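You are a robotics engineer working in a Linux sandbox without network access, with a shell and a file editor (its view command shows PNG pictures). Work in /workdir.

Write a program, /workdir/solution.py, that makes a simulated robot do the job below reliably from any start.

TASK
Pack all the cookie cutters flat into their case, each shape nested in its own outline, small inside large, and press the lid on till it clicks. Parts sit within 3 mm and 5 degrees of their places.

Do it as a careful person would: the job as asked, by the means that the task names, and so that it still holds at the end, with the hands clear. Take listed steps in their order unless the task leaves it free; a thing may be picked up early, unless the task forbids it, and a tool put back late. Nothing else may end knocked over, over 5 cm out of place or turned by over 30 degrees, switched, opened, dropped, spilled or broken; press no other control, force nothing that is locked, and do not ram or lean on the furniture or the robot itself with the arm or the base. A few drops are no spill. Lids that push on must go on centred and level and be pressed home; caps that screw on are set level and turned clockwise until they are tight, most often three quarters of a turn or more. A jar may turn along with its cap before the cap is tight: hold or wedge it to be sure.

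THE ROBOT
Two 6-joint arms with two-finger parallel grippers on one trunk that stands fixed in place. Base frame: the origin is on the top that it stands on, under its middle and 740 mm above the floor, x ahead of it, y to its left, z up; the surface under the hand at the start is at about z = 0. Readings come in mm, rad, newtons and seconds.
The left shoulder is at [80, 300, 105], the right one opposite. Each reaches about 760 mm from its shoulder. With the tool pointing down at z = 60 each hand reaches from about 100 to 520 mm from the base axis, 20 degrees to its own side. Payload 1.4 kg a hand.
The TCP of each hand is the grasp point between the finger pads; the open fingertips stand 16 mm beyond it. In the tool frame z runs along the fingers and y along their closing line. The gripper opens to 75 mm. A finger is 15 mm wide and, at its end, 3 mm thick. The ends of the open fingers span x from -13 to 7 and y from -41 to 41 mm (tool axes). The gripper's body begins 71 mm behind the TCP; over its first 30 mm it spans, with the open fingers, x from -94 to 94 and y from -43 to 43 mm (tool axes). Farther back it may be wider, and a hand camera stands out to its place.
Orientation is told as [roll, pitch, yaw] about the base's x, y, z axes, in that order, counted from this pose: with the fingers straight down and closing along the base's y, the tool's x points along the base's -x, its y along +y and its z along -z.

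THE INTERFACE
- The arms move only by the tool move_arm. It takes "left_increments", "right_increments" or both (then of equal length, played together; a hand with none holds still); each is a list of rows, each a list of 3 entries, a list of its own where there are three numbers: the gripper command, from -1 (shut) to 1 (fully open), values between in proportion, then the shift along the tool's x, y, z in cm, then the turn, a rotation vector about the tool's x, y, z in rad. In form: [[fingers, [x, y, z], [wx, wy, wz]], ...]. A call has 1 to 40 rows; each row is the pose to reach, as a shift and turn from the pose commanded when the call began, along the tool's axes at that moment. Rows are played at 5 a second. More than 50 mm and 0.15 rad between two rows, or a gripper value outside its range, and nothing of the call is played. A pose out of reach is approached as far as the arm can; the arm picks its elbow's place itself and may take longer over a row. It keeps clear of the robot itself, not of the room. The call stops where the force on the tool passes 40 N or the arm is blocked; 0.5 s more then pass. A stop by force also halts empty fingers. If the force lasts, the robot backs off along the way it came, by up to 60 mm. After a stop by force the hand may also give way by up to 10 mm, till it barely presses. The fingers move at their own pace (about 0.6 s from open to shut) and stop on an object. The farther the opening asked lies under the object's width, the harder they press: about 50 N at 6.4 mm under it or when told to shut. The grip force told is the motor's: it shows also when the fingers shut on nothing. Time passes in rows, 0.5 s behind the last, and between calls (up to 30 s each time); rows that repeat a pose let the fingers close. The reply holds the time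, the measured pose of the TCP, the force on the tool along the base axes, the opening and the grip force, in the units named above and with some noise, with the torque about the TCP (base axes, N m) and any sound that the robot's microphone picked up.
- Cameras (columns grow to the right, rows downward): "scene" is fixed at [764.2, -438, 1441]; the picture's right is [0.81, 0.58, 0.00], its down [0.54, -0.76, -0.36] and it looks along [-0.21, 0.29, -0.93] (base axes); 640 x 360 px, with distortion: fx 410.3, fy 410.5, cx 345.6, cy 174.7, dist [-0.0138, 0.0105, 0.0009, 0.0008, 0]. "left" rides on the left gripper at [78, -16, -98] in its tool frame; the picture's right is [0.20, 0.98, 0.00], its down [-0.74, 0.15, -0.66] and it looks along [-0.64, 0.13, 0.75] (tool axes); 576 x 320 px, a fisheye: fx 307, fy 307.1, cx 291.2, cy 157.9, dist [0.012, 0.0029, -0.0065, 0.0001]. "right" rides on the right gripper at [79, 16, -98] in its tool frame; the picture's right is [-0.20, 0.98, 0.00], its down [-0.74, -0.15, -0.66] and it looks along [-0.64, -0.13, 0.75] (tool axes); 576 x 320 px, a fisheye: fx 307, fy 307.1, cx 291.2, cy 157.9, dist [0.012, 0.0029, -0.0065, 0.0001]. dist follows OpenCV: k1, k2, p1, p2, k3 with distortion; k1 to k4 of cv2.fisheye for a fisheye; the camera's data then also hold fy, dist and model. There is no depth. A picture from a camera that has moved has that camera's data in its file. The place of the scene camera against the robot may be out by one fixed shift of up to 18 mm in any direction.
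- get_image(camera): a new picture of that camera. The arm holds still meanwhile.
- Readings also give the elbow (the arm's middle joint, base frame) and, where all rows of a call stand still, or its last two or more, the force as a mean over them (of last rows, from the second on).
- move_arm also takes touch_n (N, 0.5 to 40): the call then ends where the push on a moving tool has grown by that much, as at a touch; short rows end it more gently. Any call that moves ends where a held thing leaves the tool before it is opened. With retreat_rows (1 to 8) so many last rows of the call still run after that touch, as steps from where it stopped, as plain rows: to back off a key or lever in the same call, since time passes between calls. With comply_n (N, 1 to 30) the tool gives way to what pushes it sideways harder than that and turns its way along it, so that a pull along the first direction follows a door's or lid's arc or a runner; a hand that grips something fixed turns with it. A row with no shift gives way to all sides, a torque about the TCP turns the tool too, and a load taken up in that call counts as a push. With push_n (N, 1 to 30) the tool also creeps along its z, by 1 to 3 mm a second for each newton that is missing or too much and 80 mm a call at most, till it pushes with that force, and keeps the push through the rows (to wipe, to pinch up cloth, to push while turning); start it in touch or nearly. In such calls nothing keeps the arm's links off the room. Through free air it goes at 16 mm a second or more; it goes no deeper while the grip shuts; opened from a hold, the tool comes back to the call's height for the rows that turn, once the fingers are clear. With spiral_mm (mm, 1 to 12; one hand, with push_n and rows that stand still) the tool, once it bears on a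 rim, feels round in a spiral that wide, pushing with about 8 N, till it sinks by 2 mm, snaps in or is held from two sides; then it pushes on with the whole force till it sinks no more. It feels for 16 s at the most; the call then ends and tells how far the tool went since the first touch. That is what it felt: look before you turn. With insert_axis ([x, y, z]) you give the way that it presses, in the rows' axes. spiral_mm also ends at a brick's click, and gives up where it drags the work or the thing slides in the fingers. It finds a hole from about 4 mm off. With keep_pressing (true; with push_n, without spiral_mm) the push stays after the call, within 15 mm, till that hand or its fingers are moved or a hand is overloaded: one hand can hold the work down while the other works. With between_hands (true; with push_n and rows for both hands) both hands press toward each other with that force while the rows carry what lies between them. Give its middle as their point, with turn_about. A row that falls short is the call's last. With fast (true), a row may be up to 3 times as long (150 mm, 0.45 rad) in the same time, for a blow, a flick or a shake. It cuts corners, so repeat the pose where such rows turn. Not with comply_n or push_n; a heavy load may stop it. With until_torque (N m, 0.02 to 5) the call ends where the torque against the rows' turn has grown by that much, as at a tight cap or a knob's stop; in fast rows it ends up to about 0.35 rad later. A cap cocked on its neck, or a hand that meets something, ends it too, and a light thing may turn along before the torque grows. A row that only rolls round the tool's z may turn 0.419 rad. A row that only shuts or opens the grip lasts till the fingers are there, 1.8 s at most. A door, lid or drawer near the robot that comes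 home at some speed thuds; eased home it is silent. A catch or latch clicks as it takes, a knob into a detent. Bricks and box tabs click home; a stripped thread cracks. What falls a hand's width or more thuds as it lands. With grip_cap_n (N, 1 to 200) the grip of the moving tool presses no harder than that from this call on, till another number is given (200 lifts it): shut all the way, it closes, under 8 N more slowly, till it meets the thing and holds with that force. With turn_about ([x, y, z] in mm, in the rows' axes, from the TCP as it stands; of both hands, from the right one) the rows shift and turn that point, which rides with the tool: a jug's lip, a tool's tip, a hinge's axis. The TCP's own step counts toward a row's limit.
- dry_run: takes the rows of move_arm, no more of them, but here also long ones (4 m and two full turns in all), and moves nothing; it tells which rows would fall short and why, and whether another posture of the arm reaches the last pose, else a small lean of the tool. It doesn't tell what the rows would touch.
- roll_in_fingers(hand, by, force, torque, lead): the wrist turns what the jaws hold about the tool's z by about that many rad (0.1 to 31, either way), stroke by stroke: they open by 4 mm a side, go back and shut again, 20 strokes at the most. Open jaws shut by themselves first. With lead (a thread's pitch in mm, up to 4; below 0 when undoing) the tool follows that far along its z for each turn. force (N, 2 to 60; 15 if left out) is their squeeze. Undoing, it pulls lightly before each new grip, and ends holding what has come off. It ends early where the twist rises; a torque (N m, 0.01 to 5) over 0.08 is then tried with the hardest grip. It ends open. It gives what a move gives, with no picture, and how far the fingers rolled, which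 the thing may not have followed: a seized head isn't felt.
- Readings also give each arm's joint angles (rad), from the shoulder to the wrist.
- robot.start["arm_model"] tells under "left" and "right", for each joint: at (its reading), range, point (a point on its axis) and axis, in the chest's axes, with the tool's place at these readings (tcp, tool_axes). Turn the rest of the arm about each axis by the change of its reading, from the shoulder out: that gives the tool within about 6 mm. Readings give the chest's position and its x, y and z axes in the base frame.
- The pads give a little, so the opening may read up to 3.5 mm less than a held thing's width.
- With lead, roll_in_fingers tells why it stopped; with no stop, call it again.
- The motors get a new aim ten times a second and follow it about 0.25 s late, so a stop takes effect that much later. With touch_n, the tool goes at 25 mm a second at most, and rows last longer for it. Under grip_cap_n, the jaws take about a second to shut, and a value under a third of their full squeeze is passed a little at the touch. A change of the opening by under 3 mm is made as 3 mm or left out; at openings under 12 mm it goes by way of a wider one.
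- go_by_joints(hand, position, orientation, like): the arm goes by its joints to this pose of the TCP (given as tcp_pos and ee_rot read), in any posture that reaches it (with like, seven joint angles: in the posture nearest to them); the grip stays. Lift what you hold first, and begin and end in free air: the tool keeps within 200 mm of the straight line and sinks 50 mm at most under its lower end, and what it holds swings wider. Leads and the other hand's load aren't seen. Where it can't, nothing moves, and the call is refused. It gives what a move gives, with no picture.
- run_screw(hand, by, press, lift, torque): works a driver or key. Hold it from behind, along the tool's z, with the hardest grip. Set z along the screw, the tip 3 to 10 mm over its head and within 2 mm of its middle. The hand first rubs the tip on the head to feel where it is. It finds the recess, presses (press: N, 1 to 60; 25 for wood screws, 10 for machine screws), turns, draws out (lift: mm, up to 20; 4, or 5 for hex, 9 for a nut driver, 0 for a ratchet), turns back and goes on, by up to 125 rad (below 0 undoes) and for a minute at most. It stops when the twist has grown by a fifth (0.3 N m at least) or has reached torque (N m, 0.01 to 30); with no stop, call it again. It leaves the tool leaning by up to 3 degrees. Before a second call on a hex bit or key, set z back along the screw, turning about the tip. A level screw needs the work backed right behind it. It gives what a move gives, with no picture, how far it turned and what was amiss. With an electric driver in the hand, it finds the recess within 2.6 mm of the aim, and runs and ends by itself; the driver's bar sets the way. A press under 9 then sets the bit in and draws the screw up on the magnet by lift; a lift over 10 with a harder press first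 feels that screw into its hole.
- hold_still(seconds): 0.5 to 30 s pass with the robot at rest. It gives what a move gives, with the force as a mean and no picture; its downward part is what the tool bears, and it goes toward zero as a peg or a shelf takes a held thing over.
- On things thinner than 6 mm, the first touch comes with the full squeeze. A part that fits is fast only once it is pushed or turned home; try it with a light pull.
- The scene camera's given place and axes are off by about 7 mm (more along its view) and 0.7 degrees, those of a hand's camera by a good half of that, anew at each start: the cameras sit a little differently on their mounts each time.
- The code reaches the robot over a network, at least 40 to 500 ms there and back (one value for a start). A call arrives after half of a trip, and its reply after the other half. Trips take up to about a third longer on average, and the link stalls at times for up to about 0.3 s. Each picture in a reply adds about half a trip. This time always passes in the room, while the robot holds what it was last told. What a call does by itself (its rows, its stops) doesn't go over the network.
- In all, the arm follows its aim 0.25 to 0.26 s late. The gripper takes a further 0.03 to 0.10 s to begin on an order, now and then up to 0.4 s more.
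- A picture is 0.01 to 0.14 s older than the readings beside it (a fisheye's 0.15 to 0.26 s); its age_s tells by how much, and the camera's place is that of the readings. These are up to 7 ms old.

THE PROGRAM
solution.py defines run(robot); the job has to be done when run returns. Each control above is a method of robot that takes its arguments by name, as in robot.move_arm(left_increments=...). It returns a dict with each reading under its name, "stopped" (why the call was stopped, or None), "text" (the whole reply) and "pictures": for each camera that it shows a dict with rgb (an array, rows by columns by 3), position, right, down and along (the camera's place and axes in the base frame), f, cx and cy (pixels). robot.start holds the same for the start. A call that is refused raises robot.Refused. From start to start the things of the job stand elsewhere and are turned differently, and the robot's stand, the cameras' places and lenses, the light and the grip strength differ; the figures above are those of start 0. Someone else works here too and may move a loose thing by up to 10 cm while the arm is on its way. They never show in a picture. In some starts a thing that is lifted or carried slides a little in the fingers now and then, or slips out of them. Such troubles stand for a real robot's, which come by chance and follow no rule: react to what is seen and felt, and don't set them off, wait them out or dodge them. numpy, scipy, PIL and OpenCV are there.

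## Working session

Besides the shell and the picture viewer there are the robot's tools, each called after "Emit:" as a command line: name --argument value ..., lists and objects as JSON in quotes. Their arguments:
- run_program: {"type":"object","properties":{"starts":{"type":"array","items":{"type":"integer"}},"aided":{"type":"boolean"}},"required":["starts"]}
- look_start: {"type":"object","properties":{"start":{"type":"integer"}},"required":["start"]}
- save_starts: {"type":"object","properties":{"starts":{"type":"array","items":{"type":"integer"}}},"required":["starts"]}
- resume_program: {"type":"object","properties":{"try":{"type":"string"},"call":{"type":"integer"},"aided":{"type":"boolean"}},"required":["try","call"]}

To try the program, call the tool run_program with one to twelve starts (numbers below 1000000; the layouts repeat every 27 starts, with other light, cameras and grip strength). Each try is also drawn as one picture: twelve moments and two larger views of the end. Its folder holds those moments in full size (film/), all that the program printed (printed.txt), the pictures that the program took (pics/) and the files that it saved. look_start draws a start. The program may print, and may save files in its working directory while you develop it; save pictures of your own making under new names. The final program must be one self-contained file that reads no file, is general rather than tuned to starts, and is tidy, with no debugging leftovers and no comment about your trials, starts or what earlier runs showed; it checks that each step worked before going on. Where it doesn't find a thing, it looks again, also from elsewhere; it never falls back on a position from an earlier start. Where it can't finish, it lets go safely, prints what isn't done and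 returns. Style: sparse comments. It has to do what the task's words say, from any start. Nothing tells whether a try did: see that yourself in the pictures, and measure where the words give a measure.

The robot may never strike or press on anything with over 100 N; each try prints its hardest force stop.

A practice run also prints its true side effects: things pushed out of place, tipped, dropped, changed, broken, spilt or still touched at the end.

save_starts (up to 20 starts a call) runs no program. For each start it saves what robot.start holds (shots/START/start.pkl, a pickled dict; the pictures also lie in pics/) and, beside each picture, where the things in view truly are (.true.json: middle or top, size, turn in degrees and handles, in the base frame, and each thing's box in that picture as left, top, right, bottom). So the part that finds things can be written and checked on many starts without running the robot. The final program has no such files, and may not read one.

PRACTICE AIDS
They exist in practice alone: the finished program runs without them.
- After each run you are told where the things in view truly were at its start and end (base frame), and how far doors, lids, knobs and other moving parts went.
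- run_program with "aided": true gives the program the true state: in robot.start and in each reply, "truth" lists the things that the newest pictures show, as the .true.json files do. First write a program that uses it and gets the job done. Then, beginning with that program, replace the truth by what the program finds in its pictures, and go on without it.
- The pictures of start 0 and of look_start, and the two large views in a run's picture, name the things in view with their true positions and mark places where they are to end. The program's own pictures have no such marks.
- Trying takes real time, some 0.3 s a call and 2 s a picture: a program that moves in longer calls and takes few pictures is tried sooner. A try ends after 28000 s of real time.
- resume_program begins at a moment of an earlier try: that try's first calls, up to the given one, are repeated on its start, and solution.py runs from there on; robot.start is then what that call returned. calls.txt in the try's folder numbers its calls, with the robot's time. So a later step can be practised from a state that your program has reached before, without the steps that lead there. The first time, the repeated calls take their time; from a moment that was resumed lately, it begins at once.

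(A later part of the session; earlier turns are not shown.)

```bash
cd /workdir && cat src/10_head.py src/20_parts.py
```

```text
"""Packs nested cookie cutters into their case and presses the lid on.

Lengths are in mm, angles in rad. Poses are 4x4 matrices.
"""
import itertools

import cv2
import numpy as np
from scipy.spatial.transform import Rotation

PI = np.pi
UP = np.array([0., 0., 1.])


class Trouble(Exception):
    """A step did not work."""


# ---------------------------------------------------------------- geometry

def pose(p=(0, 0, 0), turn=(0, 0, 0)):
    T = np.eye(4)
    T[:3, :3] = cv2.Rodrigues(np.array(turn, float))[0]
    T[:3, 3] = p
    return T


def flat(x, y, yaw=0., z=0.):
    return pose((x, y, z), (0, 0, yaw))


def inv(T):
    out = np.eye(4)
    out[:3, :3] = T[:3, :3].T
    out[:3, 3] = -T[:3, 3] @ T[:3, :3]
    return out


def apply(T, X):
    return np.asarray(X, float) @ T[:3, :3].T + T[:3, 3]


def turn_of(T):
    return Rotation.from_matrix(T[:3, :3]).as_rotvec()


def twist(T):
    return np.r_[T[:3, 3], turn_of(T)]


def yaw_of(T):
    return np.arctan2(T[1, 0] - T[0, 1], T[0, 0] + T[1, 1])


def tilt_of(T):
    return np.arccos(np.clip(T[2, 2], -1, 1))


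def levelled(T, z=0.):
    return flat(T[0, 3], T[1, 3], yaw_of(T), z)


def raised(T, dz):
    return pose((0, 0, dz)) @ T


def gap(A, B):
    """Distance and angle between two poses."""
    d = twist(inv(A) @ B)
    return norm(d[:3]), norm(d[3:])


def blend(A, B, s):
    T = A @ pose(turn=s * turn_of(inv(A) @ B))
    T[:3, 3] = A[:3, 3] + s * (B[:3, 3] - A[:3, 3])
    return T


def wrap(a, period=2 * PI):
    return (a + period / 2) % period - period / 2


def norm(v):
    return np.linalg.norm(v, axis=-1)


def unit(v):
    return v / (norm(v)[..., None] + 1e-12)


def dot(a, b):
    return (a * b).sum(-1)


def ramp(v, low, high):
    return np.clip((v - low) / (high - low), 0, 1)


def circle(radius, count=24):
    a = np.arange(count) * 2 * PI / count
    return radius * np.c_[np.cos(a), np.sin(a)]


def square(half):
    return half * np.array([[1., 1], [-1, 1], [-1, -1], [1, -1]])


def grown(P, d):
    """A counter-clockwise polygon with its sides moved outward by d."""
    n = unit(np.roll(P, -1, 0) - P)[:, ::-1] * [1, -1]
    m = np.roll(n, 1, 0)
    return P + d * (n + m) / (1 + dot(n, m))[:, None]


# ---------------------------------------------------------------- the parts

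WALL, HEIGHT, NEST_STEP = 2., 22., 3.5
CASE_HALF, CASE_FOOT, CASE_FLOOR, CASE_RIDGE, CASE_RIM = 95.8, 3., 8., 13., 34.6
LID_HALF, LID_TOP, KNOB_RADIUS, KNOB_FOOT, KNOB_TOP = 100., 13.5, 16.3, 33., 42.
COLOURS = ('red', 'yellow', 'blue', 'white')
SIZES = ('large', 'medium', 'small', 'tiny')
POCKETS = {'star': (-45., 45.), 'heart': (45., 45.), 'round': (-45., -45.), 'square': (45., -45.)}
SYMMETRY = {'star': 5, 'heart': 1, 'round': 24, 'square': 4}


def large_outline(shape):
    if shape == 'star':
        return circle(32., 10)[:, ::-1] * [-1, 1] * np.tile([1, .6], 5)[:, None]
    if shape == 'heart':
        a = np.linspace(-PI / 4, 3 * PI / 4, 8)
        lobe = 17.4 * np.c_[np.cos(a), np.sin(a)] + [12.3, 9.75]
        return np.vstack([[0, -27.15], lobe, lobe[-2::-1] * [-1, 1]])
    return circle(30.2) if shape == 'round' else square(25.5)


def likeness(rgb, colour):
    """How surely pixels are of a colour, from 0 to 1."""
    r, g, b = np.moveaxis(rgb, -1, 0)
    if colour == 'red':
        return ramp((r - g - .7 * np.abs(g - b)) / (r + 15), .2, .36)
    if colour == 'yellow':
        return ramp((np.minimum(g, .95 * r) - b - 2 * np.maximum(g - r, 0)) / (r + 15), .17, .3)
    if colour == 'blue':
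        return ramp((b - (r + g) / 2) / (b + 15), .16, .3)
    return ramp((r + b - 1.9 * g) / (g + 15), -.12, 0) * ramp(g, 70, 130)


HUE = {'red': (1, -.6, -.6), 'yellow': (.5, .5, -1.2), 'blue': (-1.2, 0, 1),
       'white': (.5, 0, .5), 'brown': (-.33, -.33, -.33), 'wood': (0, .7, .3)}


class Body:
    """Upright walls, with sample points on the edges that a picture can show.

    A ring is (outline, wall, foot, top, colour, kind). The top of a 'thin'
    ring shows as one bright band; 'ridge' and 'box' rings show as outlines
    against what lies behind them, a box only on its outside.
    """

    def __init__(self, rings, spacing=2.5):
        rows, walls = [], []

        def along(P):
            e = np.roll(P, -1, 0) - P
            length = norm(e)
            count = np.maximum(1, np.round((length - 1.5) / spacing).astype(int))
            i = np.repeat(np.arange(len(P)), count)
            f = np.concatenate([(np.arange(k) + .5) / k - .5 for k in count])
            t = unit(e)[i]
            p = P[i] + e[i] / 2 + t * (f * np.maximum(length[i] - 1.5, 0))[:, None]
            return p, t, t[:, ::-1] * [1, -1]

        def add(p, z, tangent, face, other, width=0.):
            zero = np.zeros((len(p), 1))
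            vectors = [np.c_[v, zero] if v.ndim == 2 else zero + v for v in (tangent, face, other)]
            rows.append(np.c_[p, zero + z, np.hstack(vectors), zero + width, zero + HUE[colour]])

        for outline, wall, foot, top, colour, kind in rings:
            if kind == 'thin':
                p, t, n = along(grown(outline, -wall / 2))
                add(p, top, t, n, UP, wall)
                self.colour = colour
            for P, side in ((outline, 1), (grown(outline, -wall), -1)):
                walls.append(np.c_[P, np.roll(P, -1, 0) - P, np.tile([foot, top], (len(P), 1))])
                if kind == 'box' and side < 0:
                    continue
                p, t, n = along(P)
                add(p, foot, t, side * n, -UP)
                if kind != 'thin':
                    add(p, top, t, side * n, UP)
                if side > 0:
                    n = unit(np.roll(P, -1, 0) - P)[:, ::-1] * [1, -1]
                    for z in np.arange(foot + 3, top - 3, 3.2):
                        add(P, z, UP, n, np.roll(n, 1, 0))
        rows = np.vstack(rows)
        self.points, self.tangent, self.face, self.other = np.split(rows[:, :12], 4, axis=1)
        self.width, self.hue = rows[:, 12], rows[:, 13:]
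        self.start, self.run, self.span = np.split(np.vstack(walls), 3, axis=1)

    def hides(self, eye, X, beyond):
        """Whether a wall cuts the sight lines from eye to X, up to that share of their length."""
        D, w, e = X - eye, self.start - eye[:2], self.run
        det = np.outer(D[:, 0], e[:, 1]) - np.outer(D[:, 1], e[:, 0]) + 1e-9
        t = (w[:, 0] * e[:, 1] - w[:, 1] * e[:, 0]) / det
        u = (np.outer(D[:, 1], w[:, 0]) - np.outer(D[:, 0], w[:, 1])) / det
        z = eye[2] + t * D[:, 2:]
        return ((u >= 0) & (u <= 1) & (t > 0) & (t < beyond)
                & (z > self.span[:, 0]) & (z < self.span[:, 1])).any(1)

    def visible(self, eye):
        """The samples that show from eye, and the way out of the body across each."""
        V = eye - self.points
        i = np.flatnonzero(((dot(V, self.face) > 0) != (dot(V, self.other) > 0)) | (self.width > 0))
        band, X = self.width[i] > 0, self.points[i]
        out = unit(np.cross(self.tangent[i], V[i]))
        out *= np.sign(dot(out, self.face[i] + self.other[i] * ~band[:, None]))[:, None]
        ok = np.empty(len(i), bool)
        ok[band] = ~self.hides(eye, X[band], .995)
        ok[~band] = ~self.hides(eye, (X + .7 * out)[~band], 2) & ~self.hides(eye, X[~band], .97)
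        return i[ok], out[ok]


def case_body():
    rings = [(grown(large_outline(shape), 5.1) + at, 3.5, CASE_FLOOR, CASE_RIDGE, 'brown', 'ridge')
             for shape, at in POCKETS.items()]
    return Body(rings + [(square(CASE_HALF), 3., CASE_FOOT, CASE_RIM, 'white', 'box')], 3.5)


def lid_body():
    return Body([(square(LID_HALF), LID_HALF - 1, 0., LID_TOP, 'red', 'box'),
                 (circle(KNOB_RADIUS, 16), KNOB_RADIUS - 1, KNOB_TOP - .5, KNOB_TOP, 'wood', 'box')], 3.5)


def cutter_body(shape, level):
    outline = grown(large_outline(shape), -NEST_STEP * level)
    return Body([(outline, WALL, 0., HEIGHT, COLOURS[level], 'thin')], 2.)
```

```bash
cd /workdir && cat src/30_view.py src/40_kin.py
```

```text
# ---------------------------------------------------------------- pictures

BLUR = 1.15


class View:
    """A picture with its camera. Poses of things are told in the camera's frame."""

    def __init__(self, picture):
        self.rgb = np.asarray(picture['rgb'], np.float32)
        self.size = np.array(self.rgb.shape[1::-1])
        self.focal = np.array([picture['f'], picture.get('fy', picture['f'])])
        self.centre = np.array([picture['cx'], picture['cy']])
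        self.dist = np.r_[picture.get('dist', []), np.zeros(5)]
        self.fisheye = picture.get('model') == 'fisheye'
        u, _, vt = np.linalg.svd(np.array([picture[k] for k in ('right', 'down', 'along')]).T)
        self.told = pose(picture['position'])
        self.told[:3, :3] = u @ vt
        self.blocked = np.zeros(self.rgb.shape[:2], np.float32)

    def pixel(self, X):
        k = self.dist
        if self.fisheye:
            r = norm(X[..., :2]) + 1e-9
            a = np.arctan2(r, X[..., 2])
            s = np.minimum(a * a, 2.)
            a = a * (1 + s * (k[0] + s * (k[1] + s * (k[2] + s * k[3]))))
            return X[..., :2] * (a / r)[..., None] * self.focal + self.centre
        x, y = X[..., 0] / X[..., 2], X[..., 1] / X[..., 2]
        s = x * x + y * y
        g = 1 + s * (k[0] + s * (k[1] + s * k[4]))
        return np.stack([x * g + 2 * k[2] * x * y + k[3] * (s + 2 * x * x),
                         y * g + 2 * k[3] * x * y + k[2] * (s + 2 * y * y)], -1) * self.focal + self.centre

    def ray(self, uv):
        m = (np.asarray(uv, float) - self.centre) / self.focal
        for _ in range(6):
            r = norm(m)[..., None] + 1e-9
            X = np.concatenate([m * np.sin(r) / r, np.cos(r)] if self.fisheye else [m, r * 0 + 1], -1)
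            m = m + (uv - self.pixel(X)) / self.focal
        return unit(X)

    def on_plane(self, camera, uv, z):
        d = self.ray(uv) @ camera[:3, :3].T
        return camera[:3, 3] + d * (z - camera[2, 3]) / np.minimum(d[..., 2:], -1e-3)

    def inside(self, uv, margin=0):
        return ((uv > margin) & (uv < self.size - 1 - margin)).all(-1)

    def paint(self, solids, corner=(0, 0), size=None, zoom=1):
        """Mask of convex solids, each given by its corners."""
        mask = np.zeros(np.array(self.size if size is None else size)[::-1] * zoom, np.uint8)
        for uv in ((self.pixel(np.asarray(solids)) - corner + .5) * zoom - .5) * 16:
            cv2.fillConvexPoly(mask, cv2.convexHull(uv.round().astype(np.int32)), 1, cv2.LINE_8, 4)
        return mask

    def samples(self, body, T, others=()):
        """The body's edge samples in open view: numbers, pixels and outward normals."""
        i, out = body.visible(inv(T)[:3, 3])
        X = apply(T, body.points[i])
        uv = self.pixel(X)
        n = unit(self.pixel(X + .1 * body.tangent[i] @ T[:3, :3].T) - uv)[:, ::-1] * [1, -1]
        out = out @ T[:3, :3].T
        n *= np.sign(dot(self.pixel(X + .1 * out) - uv, n))[:, None]
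        ok = self.inside(uv, 4)
        ok[ok] = self.blocked[uv[ok, 1].round().astype(int), uv[ok, 0].round().astype(int)] == 0
        for other, place in others:
            back = inv(place)
            for side in (-1.3, 1.3):
                ok[ok] = ~other.hides(back[:3, 3], apply(back, (X + side * out)[ok]), .99)
        return i[ok], uv[ok], n[ok]

    def edges(self, body, T, reach, others=()):
        """Seeks each sample's edge along its normal, up to reach pixels away."""
        i, uv, n = self.samples(body, T, others)
        if len(i) < 8:
            return i[:0], uv[:0], n[:0], len(i)
        band = body.width[i] > 0
        side = apply(T, body.points[i] + body.face[i] * body.width[i, None] / 2)
        half = np.where(band, np.maximum(np.abs(dot(self.pixel(side) - uv, n)), .9), 0)
        shifts = np.arange(-reach - .5, reach + .51, .5)
        steps = np.arange(-reach - 7, reach + 7.01, .5)
        line = uv[:, None] + steps[:, None] * n[:, None]
        across = (n[:, ::-1] * [1, -1])[:, None]
        profile = sum(cv2.remap(self.rgb, (line + k * across).astype(np.float32), None, cv2.INTER_CUBIC,
                                borderMode=cv2.BORDER_REPLICATE) for k in (-1, 0, 1)) / 3
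        slope = np.gradient(profile, .5, axis=1)
        x = (steps - shifts[:, None]).astype(np.float32)
        outer, inner = (np.exp(-.5 * ((x - h[:, None, None].astype(np.float32)) / BLUR) ** 2) @ slope / 2
                        for h in (half, -half))
        overlap = np.exp(-(np.maximum(half, .9) / BLUR) ** 2)[:, None]
        power = dot(outer, outer)
        both = (power + dot(inner, inner) - 2 * overlap * dot(outer, inner)) / (1 - overlap ** 2)
        power = np.where(band[:, None], both, power)
        gate = ramp(-dot(outer, body.hue[i][:, None]) / np.sqrt(power + 1), 0, .33)
        if band.any():
            middle = profile[band, 13:-13]
            bright = likeness(middle, body.colour) * middle.max(-1)
            gate[band] = (bright / np.maximum(bright.max(1, keepdims=True), 50)) ** 3
        peak = (power[:, 1:-1] >= power[:, :-2]) & (power[:, 1:-1] > power[:, 2:])
        score = peak * (np.sqrt(power) * gate * np.exp(-.5 * (shifts / reach) ** 2))[:, 1:-1]
        j, k = score.argmax(1) + 1, np.arange(len(i))
        a, b, c = power[k, j - 1], power[k, j], power[k, j + 1]
        shift = shifts[j] + np.clip(.25 * (a - c) / (a - 2 * b + c - 1e-6), -.5, .5)
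        ok = score.max(1) > 6
        return i[ok], (uv + shift[:, None] * n)[ok], n[ok], len(i)

    def fit(self, body, T, spread, reaches=(6, 4, 3, 2, 2), others=()):
        """Fits the body's pose to its edges, starting from T, which is good to spread in its own axes."""
        start, prior = T, np.diag(1 / np.array(spread, float) ** 2)
        for reach in reaches:
            i, uv, n, count = self.edges(body, T, reach, others)
            if len(i) < 8:
                return Fit(start, 0., 0, prior)
            P = body.points[i]
            for _ in range(3):
                miss = dot(self.pixel(apply(T, P)) - uv, n)
                G = (dot(self.pixel(apply(T, P + .01 * np.eye(3)[:, None])) - uv, n) - miss).T / .01
                J = np.c_[G, np.cross(P, G)]
                weight = 1 / ((reach / 5) ** 2 + miss ** 2) / 2
                H = (J.T * weight) @ J + prior
                d = -np.linalg.solve(H, J.T @ (weight * miss) + prior @ twist(inv(start) @ T))
                T = T @ pose(d[:3], d[3:])
        good = int((np.abs(miss) < .7).sum())
        return Fit(T, good / count, good, H)

    def slide(self, body, T, reach, others=()):
        """T swung about the camera to where the body's outline meets most edges."""
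        i, uv, n = self.samples(body, T, others)
        keep = (body.width[i] == 0) | (dot(inv(T)[:3, 3] - body.points[i], body.face[i]) < 0)
        i, uv, n = i[keep], uv[keep], n[keep]
        span = np.arange(-reach, reach + 1, 2.)
        grid = np.stack(np.meshgrid(span, span), -1).reshape(-1, 2)
        score = np.zeros(len(grid))
        for hue in np.unique(body.hue[i], axis=0):
            k = (body.hue[i] == hue).all(1)
            plane = cv2.GaussianBlur(self.rgb @ -hue.astype(np.float32), (0, 0), 2)
            slope = np.dstack(np.gradient(plane)[::-1]) * (1 - self.blocked[..., None])
            seen = cv2.remap(slope, (uv[k][:, None] + grid).astype(np.float32), None, cv2.INTER_LINEAR)
            score += np.clip(dot(seen, n[k][:, None]), -8, 8).sum(0)
        middle = uv.mean(0) if len(uv) else self.centre
        return pose(turn=np.cross(self.ray(middle), self.ray(middle + grid[score.argmax()]))) @ T


class Fit:
    def __init__(self, place, share, count, information):
        self.place, self.share, self.count, self.information = place, share, count, information

    def good(self, share=.55, count=30):
        return self.share >= share and self.count >= count


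# ---------------------------------------------------------------- the arms

SHOULDER, UPPER_ARM, FOREARM, FOREARM_BEND, WRIST = 20., 264., 252.2, .2402, 73.9
TCP = np.array([44.1, 0., 166.3])
DOWN = pose(turn=(0, PI, 0))


class Chain:
    """Kinematics of an arm, with the joints of both arms counted like those of the right one."""

    def __init__(self, start, side):
        model = start['arm_model'][side]
        self.base = np.array(start['chest position']) + np.r_[model['point'][0][:2], model['point'][1][2]]
        limits = np.array(model['range'])[[0, 1, 3, 4, 5, 6]] - np.array([0, 0, 0, 0, PI / 2, 0])[:, None]
        if side == 'left':
            limits[0] = -limits[0, ::-1]
        self.low, self.high = limits.T

    def joints(self, q):
        """Places of the elbow, the wrist's first joint and its middle."""
        a = np.array([q[1], q[1] + q[2] - FOREARM_BEND, q[1] + q[2] + q[3]])
        links = np.array([UPPER_ARM, FOREARM, WRIST])
        r = SHOULDER + np.cumsum(links * np.sin(a))
        return self.base + np.c_[r * np.cos(q[0]), r * np.sin(q[0]), np.cumsum(links * np.cos(a))]

    def forward(self, q):
        T = (pose(self.joints(q)[2], (0, 0, q[0])) @ pose(turn=(0, q[1] + q[2] + q[3], 0))
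             @ pose(turn=(q[4], 0, 0)) @ pose(turn=(0, 0, q[5])))
        T[:3, 3] += T[:3, :3] @ TCP
        return T

    def inverse(self, T):
        """Joint angles for a pose; the elbow stays just short of straight where it is too far."""
        w = apply(T, -TCP) - self.base
        swing = np.arctan2(w[1], w[0])
        M = flat(0, 0, -swing)[:3, :3] @ T[:3, :3]
        pitch = np.arctan2(M[0, 2], M[2, 2]) % (2 * PI)
        r, z = np.hypot(*w[:2]) - SHOULDER - WRIST * np.sin(pitch), w[2] - WRIST * np.cos(pitch)
        bend = np.arccos(np.clip((r * r + z * z - UPPER_ARM ** 2 - FOREARM ** 2) / (2 * UPPER_ARM * FOREARM), -1, 1))
        lift = np.arctan2(r, z) - np.arctan2(FOREARM * np.sin(bend), UPPER_ARM + FOREARM * np.cos(bend))
        return np.array([swing, lift, bend + FOREARM_BEND, pitch - lift - bend - FOREARM_BEND,
                         -np.arcsin(np.clip(M[1, 2], -1, 1)), np.arctan2(M[1, 0], M[1, 1])])

    def jacobian(self, q):
        """Shift and turn of the tool, in its own axes, for each joint."""
        back = inv(self.forward(q))
        return np.array([twist(back @ self.forward(q + 1e-5 * e)) for e in np.eye(6)]).T / 1e-5

    def margin(self, q):
        """How far the joints stay from their ends and the elbow from straight."""
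        return min((q - self.low).min(), (self.high - q).min(), (q[2] - FOREARM_BEND - .12) / 2)


def read_pose(reply, side):
    T = pose(reply[side + '_tcp_pos'])
    T[:3, :3] = Rotation.from_euler('xyz', reply[side + '_ee_rot']).as_matrix() @ DOWN[:3, :3]
    return T
```

```bash
cd /workdir && cat src/50_arm.py src/60_table.py
```

```text
class Joints:
    """Drives an arm by the angles that its motors read, allowing for their friction."""

    GAIN = np.array([.6, .8, 1.1, .45, .4, .6])
    SCATTER = np.array([2.5, 3., 2.5, 1.2, 1., 2.5]) / 1000

    def __init__(self, robot, side):
        self.robot, self.side, self.chain = robot, side, Chain(robot.start, side)
        self.drag = np.array([[4, 14, 9, 13, 8, 8], [4, 19, 19, 8, 8, 8]]) / 1000
        self.stick = np.array([[5, 30, 17, 9, 9, 10], [5, 32, 23, 11, 9, 10]]) / 1000
        self.opening = 75.
        self.read(robot.start)
        self.aim, self.sure = self.q, False

    def read(self, reply):
        q = np.array(reply[self.side + '_joint angles'])[[0, 1, 3, 4, 5, 6]] - [0, 0, 0, 0, PI / 2, 0]
        if self.side == 'left':
            q *= [-1, 1, 1, 1, -1, -1]
        weight = np.array([10, 10, 10, 1500, 1500, 1500])
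        J = self.chain.jacobian(q) * weight[:, None]
        miss = twist(inv(self.chain.forward(q)) @ read_pose(reply, self.side)) * weight
        self.q = q + np.linalg.solve(J.T @ J + 2000 ** 2 * np.eye(6), J.T @ miss)
        self.width = reply[self.side + '_finger_gap']
        self.reply = reply

    def anchor(self):
        """Makes the commanded pose known again, by an absolute order to stay in place."""
        q = np.clip(self.q, self.chain.low + .03, self.chain.high - .03)
        q[2] = max(q[2], FOREARM_BEND + .15)
        T = self.chain.forward(q)
        angles = Rotation.from_matrix((T @ DOWN)[:3, :3]).as_euler('xyz')
        try:
            self.read(self.robot.go_by_joints(hand=self.side, position=T[:3, 3].tolist(), orientation=angles.tolist()))
            self.aim, self.sure = q, True
        except self.robot.Refused:
            self.aim = self.q

    def play(self, rows, **options):
        """Plays rows of joint angles and tells why it was stopped, if it was."""
        for k in range(0, len(rows), 40):
            part = np.clip(rows[k:k + 40], self.chain.low + .002, self.chain.high - .002)
            back = inv(self.chain.forward(self.aim))
            steps = [twist(back @ self.chain.forward(q)) for q in part]
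            steps = [[self.opening / 37.5 - 1, (d[:3] / 10).tolist(), d[3:].tolist()] for d in steps]
            self.read(self.robot.move_arm(**{self.side + '_increments': steps}, **options))
            self.aim = part[-1]
            if self.reply['stopped'] or 'out of reach' in self.reply['text']:
                self.aim, self.sure = self.q, False
                return self.reply['stopped'] or 'out of reach'
        return None

    def spaced(self, path, step):
        """The path from the commanded pose on, cut into rows of at most step mm."""
        path = [self.aim] + list(path)
        fine = [a + (b - a) * k / 4 for a, b in zip(path, path[1:]) for k in range(4)] + path[-1:]
        poses = [self.chain.forward(q) for q in fine]
        sizes = [max(np.multiply(gap(A, B), (1, 330))) for A, B in zip(poses, poses[1:])]
        length = np.r_[0, np.cumsum(sizes) + 1e-6 * np.arange(1, len(fine))]
        marks = np.linspace(0, length[-1], int(length[-1] / step) + 2)[1:]
        return list(np.array([np.interp(marks, length, column) for column in np.array(fine).T]).T)

    def follow(self, path, step=38., **options):
        """Runs through the joint angles, leading each joint by its friction."""
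        lead, led = np.zeros(6), []
        for a, b in zip([self.q] + path[:-1], path):
            lead = np.where(b - a > .002, self.drag[0], np.where(b - a < -.002, -self.drag[1], lead / 2))
            led.append(b + lead)
        return self.play(self.spaced(led, step) + led[-1:], **options)

    def nudge(self, change):
        """Shifts joints by small angles with one pulse just past their static friction."""
        before, way, joint = self.q, (change < 0).astype(int), np.arange(6)
        push = np.sign(change) * (self.stick[way, joint] + np.abs(change) / self.GAIN)
        rest = before + change
        stopped = self.play(self.spaced([before + push], 46.) + [rest, rest])
        short = (np.abs(change) - (self.q - before) * np.sign(change)) * (change != 0)
        self.stick[way, joint] += np.clip(.6 * short / self.GAIN, -.005, .005)
        return stopped

    def best_nudge(self, J, miss):
        """The joint shifts that best undo a weighted miss, given that each shift scatters."""
        best, least, size = np.zeros(6), dot(miss, miss), dot(J.T, J.T)
        for used in itertools.product((False, True), repeat=6):
            used = np.array(used)
            if used.any():
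                A, change = J[:, used], np.zeros(6)
                change[used] = np.linalg.solve(A.T @ A + np.diag(.06 * size[used] + 1), A.T @ miss)
                cost = norm(J @ change - miss) ** 2 + dot(size, used * self.SCATTER ** 2 + .06 * change ** 2)
                if cost < least:
                    best, least = change, cost
        return best


FINGER = np.array([[16, -7.1, 5.5, 2.1], [-15.2, -30, 8, 6.2], [-49.8, -47, 8.3, 20.5], [-63.7, -64, 9.7, 24]])


def finger_solids(side, width):
    """A finger as three wedges, in the tool's frame."""
    cuts = np.array([[[x, side * (width / 2 + .8 + y), z] for x in (back, front) for y in (0, thick)]
                     for z, back, front, thick in FINGER])
    return np.concatenate([cuts[:-1], cuts[1:]], axis=1)


class Arm(Joints):
    """An arm that learns from its camera how its true pose differs from the readings.

    The state of the Kalman filter: joint offsets (6), sag under load (3), the
    camera's seat (6), and x, y, yaw of the case (3) and of one other thing (3).
    """

    SLOT = {'case': slice(15, 18), 'thing': slice(18, 21)}

    def __init__(self, robot, side):
        super().__init__(robot, side)
        self.state = np.r_[np.zeros(6), .018, -.03, .03, np.zeros(12)]
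        self.cover = np.diag(np.r_[.02, [.04] * 5, .012, .025, .03, [4.] * 3, [.007] * 3, [1e3] * 6] ** 2)
        self.seat, self.last_look = None, self.q

    def offsets(self, q, state):
        elbow, wrist, hand = norm((self.chain.joints(q) - self.chain.base)[:, :2]) * np.r_[np.sign(q[1] + .08), 1, 1]
        hand += 55 * np.sin(q[1] + q[2] + q[3])
        load = [(hand + .8 * wrist + 1.2 * elbow) / 1000 - .6, (hand + .8 * wrist - 1.8 * elbow) / 1000 - .35,
                (hand - wrist) / 1000]
        return state[:6] + np.r_[0, state[6:9] * load, 0, 0]

    def tool(self, q=None, state=None):
        q, state = self.q if q is None else q, self.state if state is None else state
        return self.chain.forward(q + self.offsets(q, state))

    def mount(self, state=None):
        state = self.state if state is None else state
        return pose(state[9:12], state[12:15]) @ self.seat

    def camera(self):
        return self.tool() @ self.mount()

    def angles(self, T):
        """The readings at which the tool truly has pose T."""
        q = self.chain.inverse(T)
        return q - self.offsets(q - self.state[:6], self.state)

    def look(self):
        """A picture of the hand's camera, with the gripper marked as blocking it."""
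        view = View(self.robot.get_image(camera=self.side)['pictures'][self.side])
        if self.seat is None:
            self.seat = inv(read_pose(self.reply, self.side)) @ view.told
        solids = np.vstack([finger_solids(side, self.width) for side in (-1, 1)])
        mask = view.paint(apply(inv(self.mount()), solids))
        mask[274:, 100:480] = 1
        view.blocked = cv2.dilate(mask, np.ones((7, 7), np.uint8)).astype(np.float32)
        moved = np.abs(self.q - self.last_look).sum()
        self.cover[:6, :6] += np.eye(6) * .002 ** 2 * moved
        self.last_look = self.q
        return view

    def correct(self, predict, noise, gate):
        """One iterated Kalman step; predict gives the miss for a state."""
        state = self.state
        for _ in range(3):
            miss = predict(state)
            J = np.array([predict(state + 1e-5 * e) - miss for e in np.eye(len(state))]).T / 1e-5
            S = J @ self.cover @ J.T + noise(J)
            miss = miss + J @ (self.state - state)
            K = np.linalg.solve(S, J @ self.cover).T
            state = self.state - K @ miss
        if miss @ np.linalg.solve(S, miss) > gate ** 2:
            return False
        self.state, self.cover = state, self.cover - K @ S @ K.T
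        return True

    def find_fingertips(self, view):
        """Learns the camera's seat from where the fingertips show."""
        tips, seen = [], []
        for side in (-1, 1):
            solids = finger_solids(side, self.width)
            tips.append(solids[0, :4].mean(0))
            tip = view.pixel(apply(inv(self.mount()), tips[-1]))
            u, v = (tip - [20, 16]).astype(int)
            shape = view.paint(apply(inv(self.mount()), solids), (u, v), (40, 44), 8).astype(np.float32)
            shape = cv2.GaussianBlur(cv2.resize(shape, (40, 44), interpolation=cv2.INTER_AREA), (0, 0), .8)
            window = view.rgb[v - 22:v + 66, u - 22:u + 62].max(2)
            score = cv2.matchTemplate(-np.minimum(window, np.percentile(window, 45)), shape, cv2.TM_CCOEFF_NORMED)
            _, best, _, at = cv2.minMaxLoc(cv2.resize(score, None, fx=10, fy=10, interpolation=cv2.INTER_CUBIC))
            if best < .95:
                return False
            seen.append(tip + (np.array(at) + .5) / 10 - 22.5)
        return self.correct(lambda state: (view.pixel(apply(inv(self.mount(state)), tips)) - seen).ravel(),
                            lambda J: np.eye(4) * .6 ** 2, 5)

    def place_of(self, slot, state=None):
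        return flat(*(self.state if state is None else state)[self.SLOT[slot]])

    def learn(self, slot, fit, fresh=False):
        """Takes in the sight of a thing that stands flat on the table, and tells where it is."""
        def miss(state):
            return twist(inv(fit.place) @ inv(self.tool(self.q, state) @ self.mount(state)) @ self.place_of(slot, state))

        def noise(J):
            play = J[:, :6] * np.array([3, 1, 1, 1.5, 2, 2]) / 1000
            floor = np.array([.3, .3, .6, .006, .006, .004]) ** 2
            return 3 * np.linalg.inv(fit.information) + np.diag(floor) + play @ play.T

        if fresh or not self.correct(miss, noise, 6):
            T, part = self.camera() @ fit.place, self.SLOT[slot]
            self.state[part] = T[0, 3], T[1, 3], yaw_of(T)
            self.cover[part] = self.cover[:, part] = 0
            self.cover[part, part] = np.diag([100., 100., .3]) ** 2
            self.correct(miss, noise, 6)
        return self.place_of(slot)

    def trim(self, point, goal, tolerance, tries=6):
        """Brings a frame that rides on the tool to a goal pose; tolerance is along and about the goal's axes."""
        for _ in range(tries):
            def miss(q):
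                return twist(inv(goal) @ self.tool(q) @ point) / tolerance
            now = miss(self.q)
            if norm(now) < 1:
                return True
            J = np.array([miss(self.q + 1e-5 * e) - now for e in np.eye(6)]).T / 1e-5
            change = self.best_nudge(J, -now)
            if not change.any():
                break
            if self.nudge(change * min(1, .02 / np.abs(change).max())):
                return False
        return norm(miss(self.q)) < 2


# ---------------------------------------------------------------- the table

CELL = 3.
GRID = np.stack(np.meshgrid(np.arange(-420, 1020, CELL), np.arange(-900, 900, CELL), indexing='ij'), -1)


def disc(size):
    return cv2.getStructuringElement(cv2.MORPH_ELLIPSE, (int(size / CELL) | 1,) * 2)


def morph(mask, operation, size):
    return cv2.morphologyEx(mask.astype(np.uint8), operation, disc(size)) > 0


def blobs(mask):
    count, labels = cv2.connectedComponents(mask.astype(np.uint8))
    return [labels == k for k in range(1, count)]


def rectangle(mask):
    (x, y), sides, angle = cv2.minAreaRect(GRID[mask].astype(np.float32))
    return flat(x, y, np.radians(angle)), np.sort(sides)


class TopView:
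    """The scene picture seen from straight above, sorted by colour against the table's own."""

    def __init__(self, view):
        X = apply(inv(view.told), np.dstack([GRID, GRID[..., 0] * 0 + HEIGHT / 2]))
        uv = view.pixel(X)
        shown = view.inside(uv) & (X[..., 2] > 0)
        logs = np.log(cv2.remap(view.rgb, uv.astype(np.float32), None, cv2.INTER_LINEAR) + 10)
        red, light, blue = logs[..., 0] - logs[..., 1], logs[..., 1], logs[..., 2] - logs[..., 1]
        front = shown & (np.abs(GRID - [330, 0]) < [270, 420]).all(-1)
        front &= 2 * red + blue < np.percentile((2 * red + blue)[front], 55)
        red, blue = red - np.median(red[front]), blue - np.median(blue[front])
        self.bare = shown & (np.abs(red) < .11) & (np.abs(blue) < .15)
        main = max(blobs(morph(morph(self.bare & (red < .085), cv2.MORPH_OPEN, 30), cv2.MORPH_CLOSE, 110)), key=np.sum)
        self.top = cv2.fillConvexPoly(np.zeros(main.shape, np.uint8), cv2.convexHull(cv2.findNonZero(np.uint8(main))), 1) > 0
        self.bare &= self.top
        weight = self.bare.astype(np.float32) + 1e-4
        light = light - cv2.blur(light * weight, (71, 71)) / cv2.blur(weight, (71, 71))
        near = shown & morph(self.top, cv2.MORPH_DILATE, 60)
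        self.masks = {'red': near & (red > .27) & (blue > -.04) & (red > blue + .12) & (light < .1),
                      'yellow': near & (blue < -.2) & (red > .17),
                      'blue': near & (blue > .24) & (red < .12),
                      'white': near & (light > .12) & (red > .09) & (blue > -.08) & (red < .5)}
        self.lid = self.square(self.masks['red'] | (near & (red > .45)), LID_HALF, 45)
        self.case = self.square(morph(near & (red > .14) & (red < .5) & (light > -.05), cv2.MORPH_CLOSE, 24), CASE_HALF, 100)

    def square(self, mask, half, least):
        """The pose of the blob that is most like a square of that size, and how much of it shows."""
        found = []
        for blob in blobs(morph(morph(mask, cv2.MORPH_OPEN, 24), cv2.MORPH_CLOSE, 40) & self.top):
            core = morph(blob, cv2.MORPH_OPEN, 2 * least if least < 50 else least)
            for part in blobs(core):
                place, sides = rectangle(part)
                if 1.5 * half < sides[1] < 2.4 * half:
                    found.append((place, min(part.sum() * CELL ** 2 / (2 * half) ** 2, 1.)))
        return max(found, key=lambda f: f[1], default=(None, 0.))

    def cutters(self, covered):
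        """Colour and place of each small blob outside the covered area."""
        spots = []
        for colour, mask in self.masks.items():
            for blob in blobs(morph(mask & ~covered, cv2.MORPH_CLOSE, 15)):
                if blob.sum() * CELL ** 2 < 150:
                    continue
                place, sides = rectangle(blob)
                around = morph(blob, cv2.MORPH_DILATE, 50) & ~morph(blob, cv2.MORPH_DILATE, 25)
                small, large, bare = (22, 62, .5) if colour == 'white' else (16, 170, .2)
                if sides[0] > small and sides[1] < large and self.bare[around].mean() > bare:
                    spots.append((colour, place[:2, 3]))
        return spots


def footprint(place, half):
    local = (GRID - place[:2, 3]) @ place[:2, :2]
    return np.abs(local).max(-1) < half
```

```bash
cd /workdir && cat dev/build.sh dev/probe_base.py dev/p9.py dev/tv.py dev/lay.py dev/t_top.py dev/mont.py
```

```text
#!/bin/bash
cd /workdir; cat src/[0-9]*.py > dev/sol.py; cp dev/sol.py solution.py
[ -n "$1" ] && cat "$@" >> solution.py
python3 -m py_compile solution.py

import pickle, time
LOG=[]
class Spy:
    def __init__(s,robot): s.r=robot; s.start=robot.start; s.Refused=robot.Refused; s.tag=''
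    def __getattr__(s,name):
        def f(**kw):
            t=time.time(); r=getattr(s.r,name)(**kw); LOG.append(dict(call=name,kw=kw,r=r,tag=s.tag,dt=time.time()-t)); return r
        return f
def run(robot):
    np.set_printoptions(precision=1,suppress=True,linewidth=200)
    try: probe(Spy(robot))
    finally: pickle.dump((robot.start,LOG),open('log.pkl','wb'))
def tool(x,y,z,yaw=0,tilt=0,roll=0): return flat(x,y,yaw,z)@pose(turn=(0,-tilt,0))@DOWN@pose(turn=(0,0,roll))
def truth(r,name):
    t=[t for t in r['truth'] if name in t['name']]
    return flat(*t[0]['centre'][:2],np.radians(t[0]['yaw'])) if t else None
def go(a,T,**k):
    q=a.angles(T)
    if a.chain.margin(q)<0: print('MARGIN',a.chain.margin(q),q*1000); return None
    if not a.sure: a.anchor()
    s=a.follow([q],**k); print('go',s,round(a.chain.margin(q),2),(a.q-q)*1000); return q
def see(a,slot,body,T,fresh=False):
    v=a.look(); P=inv(a.camera())@T
    if fresh: P=v.slide(body,P,50)
    f=v.fit(body,P,[15,15,15,.1,.1,.1],(8,8,6,4,3,2,2)); W=a.camera()@f.place
    print('see',slot,round(f.share,2),f.count,twist(inv(T)@W)*[1,1,1,1e3,1e3,1e3])
    if f.good(.5): T=a.learn(slot,f,fresh); print('   state',a.state[:9]*1000,a.state[9:12],a.state[12:15]*1000)
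    return T,v,f
def polar(a,az,r,z,tilt=0,roll=0): 
    b=a.chain.base; return tool(b[0]+r*np.cos(az),b[1]+r*np.sin(az),z,az,tilt,roll)
def probe(robot):
    R=Arm(robot,'right'); C=truth(robot.start,'cookie'); Lid=truth(robot.start,'lid'); cb=case_body(); lb=lid_body()
    az=np.arctan2(C[1,3]+300,C[0,3]-60)
    robot.tag='cal'
    go(R,polar(R,az,400,90,.1)); print('tips',R.find_fingertips(R.look()))
    C,_,_=see(R,'case',cb,C,True)
    for roll,r in ((1.3,380),(-1.3,380)):
        go(R,polar(R,az,r,80,0,roll)); C,_,_=see(R,'case',cb,C)
    q0=go(R,polar(R,az,410,75,.1))
    for j in (0,4,5,3):
        for d in (.03,.015,0,-.03,-.015,0):
            q=R.q.copy(); q[j]=q0[j]+d; robot.tag=f'lash{j}'; R.follow([q],step=10); print(j,d,(R.q-q)*1000); R.look()
    robot.tag='lid'
    az=np.arctan2(Lid[1,3]+300,Lid[0,3]-60)
    go(R,polar(R,az,600,110,.75)); Lid,_,_=see(R,'thing',lb,Lid,True)
    go(R,polar(R,az,660,60,.85)); Lid,_,_=see(R,'thing',lb,Lid)
    go(R,polar(R,az,660,45,.8)); R.look()
    R.opening=0
    r0=norm(Lid[:2,3]-[60,-300])-85
    robot.tag='drag'
    go(R,polar(R,az,r0-12,45,.75)); R.look()
    for z in (24,16,8):
        R.follow([R.angles(polar(R,az,r0-12,z,.75))],step=5); print(z,R.tool()[:3,3],R.reply['right_force'],R.reply['stopped'])
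    R.look()
    for r in (r0-40,r0-70):
        R.follow([R.angles(polar(R,az,r-12,8,.7))],step=8); print(r,R.tool()[:3,3],R.reply['right_force'],R.reply['stopped']); R.look()
    go(R,polar(R,az,r0-90,70,.7)); see(R,'thing',lb,Lid,True)
from sol import *
import pickle
np.set_printoptions(precision=2,suppress=True,linewidth=200)
def pics(run):
    st,log=pickle.load(open(f'/workdir/runs/{run}/log.pkl','rb'))
    return st,[e for e in log if 'pic' in e]
def finger_mask(P):
    im=np.array([p['pic']['rgb'] for p in P]).astype(float); m=(np.percentile(im.max(3),85,axis=0)<85)&(np.median(im.max(3)-im.min(3),axis=0)<16)
    return cv2.dilate(m.astype(np.uint8),np.ones((9,9),np.uint8)).astype(np.float32)
def canvas(v,sc=3): return cv2.resize(v.rgb[...,::-1].clip(0,255).astype(np.uint8),None,fx=sc,fy=sc,interpolation=cv2.INTER_CUBIC)
def dots(im,uv,col,sc=3,r=14):
    for p in uv: cv2.circle(im,tuple(int(x) for x in((p+.5)*sc*16-8)),r,col,-1,cv2.LINE_AA,4)
    return im
def draw(v,body,T,others=(),sc=3,im=None,reach=2):
    if im is None: im=canvas(v,sc)
    dots(im,v.samples(body,T,others)[1],(255,255,0),sc); 
    if reach: dots(im,v.edges(body,T,reach,others)[1],(255,0,255),sc,10)
    return im
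def crop(im,c,h,sc=3):
    u=(np.array(c)*sc).astype(int); im=cv2.copyMakeBorder(im,2000,2000,2000,2000,0); return im[u[1]+2000-h:u[1]+2000+h,u[0]+2000-h:u[0]+2000+h].copy()
def grid(ims,n,out='/tmp/a.png'):
    ims=list(ims)
    while len(ims)%n: ims.append(ims[0]*0)
    cv2.imwrite(out,np.vstack([np.hstack(ims[i:i+n]) for i in range(0,len(ims),n)]))
def true_pose(t): return flat(*t['centre'][:2],np.radians(t['yaw']))
def load(run):
    st,L=pickle.load(open(f'/workdir/runs/{run}/log.pkl','rb')); return st,L
def shots(L,tag=None):
    last=None; out=[]
    for e in L:
        if e['call']=='get_image':
            if tag is None or e['tag'].startswith(tag): out.append(dict(pic=e['r']['pictures'][e['kw']['camera']],cam=e['kw']['camera'],last=last,tag=e['tag'],truth=e['r'].get('truth')))
        elif 'right_tcp_pos' in e['r']: last=e['r']
    return out
class Dummy:
    def __init__(s,st): s.start=st
from tv import *
import json,glob
def layout(s):
    T={}
    for f in glob.glob(f'/workdir/shots/{s}/pics/*.true.json'):
        for t in json.load(open(f))['things']: T[t['name']]=t
    return T
def start(s): return pickle.load(open(f'/workdir/shots/{s}/start.pkl','rb'))
if __name__=='__main__':
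  st=start(0); c=Chain(st,'right'); print(c.low,c.high); c=Chain(st,'left'); print(c.low,c.high)
  for s in range(27):
    T=layout(s); o=[]
    sg=-1 if s==22 else 1
    for n,t in T.items():
        p=np.array(t['centre'][:2]); r=norm(p-[60,-300*sg]); l=norm(p-[60,300*sg])
        if 'lid' in n or 'case' in n: o.insert(0,f"{n[-4:]} {p} {t['yaw']:.0f} r{r:.0f}")
        elif n.endswith('cutter') and (r>650 or r<170): o.append(f"{n[:-7]} {p} r{r:.0f} l{l:.0f}")
    print(s,len([n for n in T if n.endswith('cutter')]),[n for n in T if 'cutter' not in n],'; '.join(o))
from lay import *
import sys,time
ims=[]; N=[int(a) for a in sys.argv[1:]] or range(27)
for s in N:
    st=start(s); T=layout(s); v=View(st['pictures']['scene']); t0=time.time(); top=TopView(v)
    cov=np.zeros(top.top.shape,bool)
    if top.lid[0] is not None: cov|=footprint(top.lid[0],108)
    if top.case[0] is not None: cov|=footprint(top.case[0],104)
    sp=top.cutters(cov); dt=time.time()-t0
    tr=[(COLOURS[SIZES.index(n.split()[0])],np.array(t['centre'][:2]),n) for n,t in T.items() if n.endswith('cutter')]
    D=[min((p-q for c2,q in sp if c2==c),key=norm,default=np.array([99,99])) for c,p,n in tr]; sh=np.median(D,0)
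    missed=[n[:-7] for (c,p,n),d in zip(tr,D) if norm(d-sh)>22]
    false=[(c,q.round()) for c,q in sp if min([norm(p-q-sh) for c2,p,n in tr if c2==c]+[99])>22]
    def err(f,n):
        if f[0] is None: return None
        if n not in T: return 'x',round(f[1],2)
        d=true_pose(T[n]); return (d[:2,3]-f[0][:2,3]-sh).round(),round(np.degrees(wrap(yaw_of(d)-yaw_of(f[0]),PI/2))),round(f[1],2)
    print(s,f'{dt:.1f}s',sh,'lid',err(top.lid,'cutter case lid'),'case',err(top.case,'cookie cutter case'),'missed',missed,'false',false)
    uv=v.pixel(apply(inv(v.told),np.dstack([GRID,GRID[...,0]*0+11]))).astype(np.float32); im=cv2.remap(v.rgb,uv,None,cv2.INTER_LINEAR)[...,::-1].astype(np.uint8).copy()
    im[~top.top]//=2
    px=lambda p:tuple(((np.array(p)-GRID[0,0])/CELL)[::-1].astype(int).tolist())
    for c,q in sp: cv2.circle(im,px(q),15,dict(red=(0,0,255),yellow=(0,255,255),blue=(255,0,0),white=(255,255,255))[c],2)
    for f in (top.lid,top.case):
        if f[0] is not None: cv2.polylines(im,[np.array([px(p[:2]) for p in apply(f[0],np.c_[square(100),[0]*4])])],True,(255,0,255),2)
    im=np.ascontiguousarray(im[::-1,::-1]); cv2.putText(im,str(s),(4,28),0,1,(255,255,0),2); ims.append(cv2.resize(im,None,fx=.6,fy=.6,interpolation=cv2.INTER_AREA))
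grid(ims,5)
import sys,cv2,numpy as np
out=sys.argv[1]; sc=float(sys.argv[2]); nc=int(sys.argv[3])
ims=[cv2.imread(f) for f in sys.argv[4:]]
h,w=ims[0].shape[:2]
T=[]
for f,i in zip(sys.argv[4:],ims):
    i=cv2.resize(i,(int(w*sc),int(h*sc)),interpolation=cv2.INTER_CUBIC)
    cv2.putText(i,f.split('/')[-1][:14],(4,14),0,0.45,(255,255,0),1); T.append(i)
while len(T)%nc: T.append(T[0]*0)
cv2.imwrite(out,np.vstack([np.hstack(T[k:k+nc]) for k in range(0,len(T),nc)]))
```

View /workdir/start0/pics/000_scene.png

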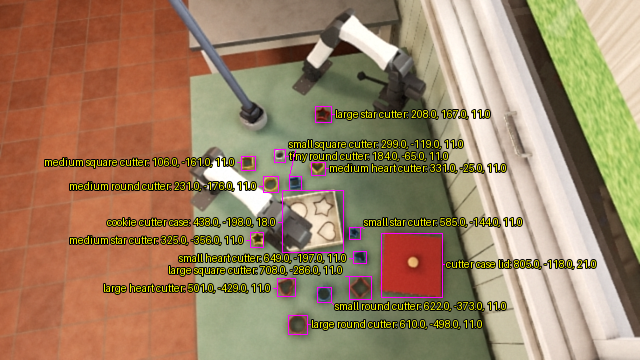

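```bash
cd /workdir && cat shots/0/pics/*scene*.true.json | head -c 2500; echo; ls shots/0/pics; ls runs/009_start0 runs/009_start0/film; tail -20 runs/009_start0/calls.txt
```

```text
{"time_s": 0.0, "things": [{"name": "large star cutter", "centre": [208.0, 167.0, 11.0], "size": [61.0, 58.0, 22.0], "yaw": 174.0, "tilt": 0, "foot_top_z": [0.0, 22.0], "box": [315, 106, 331, 122]}, {"name": "medium star cutter", "centre": [325.0, -356.0, 11.0], "size": [49.0, 47.0, 22.0], "yaw": -27.0, "tilt": 0, "foot_top_z": [0.0, 22.0], "box": [250, 232, 263, 247]}, {"name": "small star cutter", "centre": [585.0, -144.0, 11.0], "size": [37.0, 35.0, 22.0], "yaw": -52.0, "tilt": 0, "foot_top_z": [0.0, 22.0], "box": [349, 227, 360, 239]}, {"name": "large heart cutter", "centre": [501.0, -429.0, 11.0], "size": [59.0, 54.0, 22.0], "yaw": -73.0, "tilt": 0, "foot_top_z": [0.0, 22.0], "box": [277, 278, 295, 296]}, {"name": "medium heart cutter", "centre": [331.0, -25.0, 11.0], "size": [52.0, 45.0, 22.0], "yaw": 37.0, "tilt": 0, "foot_top_z": [0.0, 22.0], "box": [311, 162, 325, 175]}, {"name": "small heart cutter", "centre": [649.0, -197.0, 11.0], "size": [44.0, 37.0, 22.0], "yaw": -175.0, "tilt": 0, "foot_top_z": [0.0, 22.0], "box": [353, 251, 366, 263]}, {"name": "large round cutter", "centre": [610.0, -498.0, 11.0], "size": [60.0, 60.0, 22.0], "yaw": -43.0, "tilt": 0, "foot_top_z": [0.0, 22.0], "box": [288, 315, 307, 334]}, {"name": "medium round cutter", "centre": [231.0, -176.0, 11.0], "size": [53.0, 53.0, 22.0], "yaw": -63.0, "tilt": 0, "foot_top_z": [0.0, 22.0], "box": [263, 176, 278, 192]}, {"name": "small round cutter", "centre": [622.0, -373.0, 11.0], "size": [46.0, 46.0, 22.0], "yaw": -83.0, "tilt": 0, "foot_top_z": [0.0, 22.0], "box": [317, 287, 331, 302]}, {"name": "tiny round cutter",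 "centre": [184.0, -65.0, 11.0], "size": [39.0, 39.0, 22.0], "yaw": -57.0, "tilt": 0, "foot_top_z": [0.0, 22.0], "box": [274, 149, 285, 162]}, {"name": "large square cutter", "centre": [708.0, -286.0, 11.0], "size": [51.0, 51.0, 22.0], "yaw": -104.0, "tilt": 0, "foot_top_z": [0.0, 22.0], "box": [349, 276, 371, 299]}, {"name": "medium square cutter", "centre": [106.0, -161.0, 11.0], "size": [44.0, 44.0, 22.0], "yaw": -46.0, "tilt": 0, "foot_top_z": [0.0, 22.0], "box": [241, 156, 255, 170]}, {"name": "small square cutter", "centre": [299.0, -119.0, 11.0], "size": [37.0, 37.0, 22.0], "yaw": 46.0, "tilt": 0, "foot_top_z": [0.0, 22.0], "box": [289, 176, 301, 190]}, {"name": "cutter case lid", "centre": [805.0, -118.0, 21.0], "size": [200.0, 200.0, 42.0], "yaw": 120.0, "tilt": 0, "foot_top_z": [0.0, 42.0], "handles": [[805.0, -118.0, 35.0]], "box": [381, 233, 442, 297]}, {"
000_left.json
000_left.png
000_left.true.json
000_right.json
000_right.png
000_right.true.json
000_scene.json
000_scene.png
000_scene.true.json
runs/009_start0:
calls.txt
film
film.png
log.pkl
pics
printed.txt
solution.py

runs/009_start0/film:
00_0s.png
01_6s.png
02_12s.png
03_18s.png
04_24s.png
05_29s.png
06_40s.png
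07_45s.png
08_50s.png
09_56s.png
10_62s.png
11_64s.png
55 46.9 s get_image
56 48.0 s move_arm
57 48.1 s get_image
58 50.4 s move_arm
59 50.5 s get_image
60 52.1 s move_arm
61 52.3 s get_image
62 52.5 s get_image
63 52.7 s get_image
64 55.6 s move_arm
65 57.0 s move_arm
66 58.3 s move_arm
67 58.4 s get_image
68 60.1 s move_arm
69 60.3 s get_image
70 61.9 s move_arm
71 62.0 s get_image
72 63.0 s go_by_joints
73 64.2 s move_arm
74 64.3 s get_image
```

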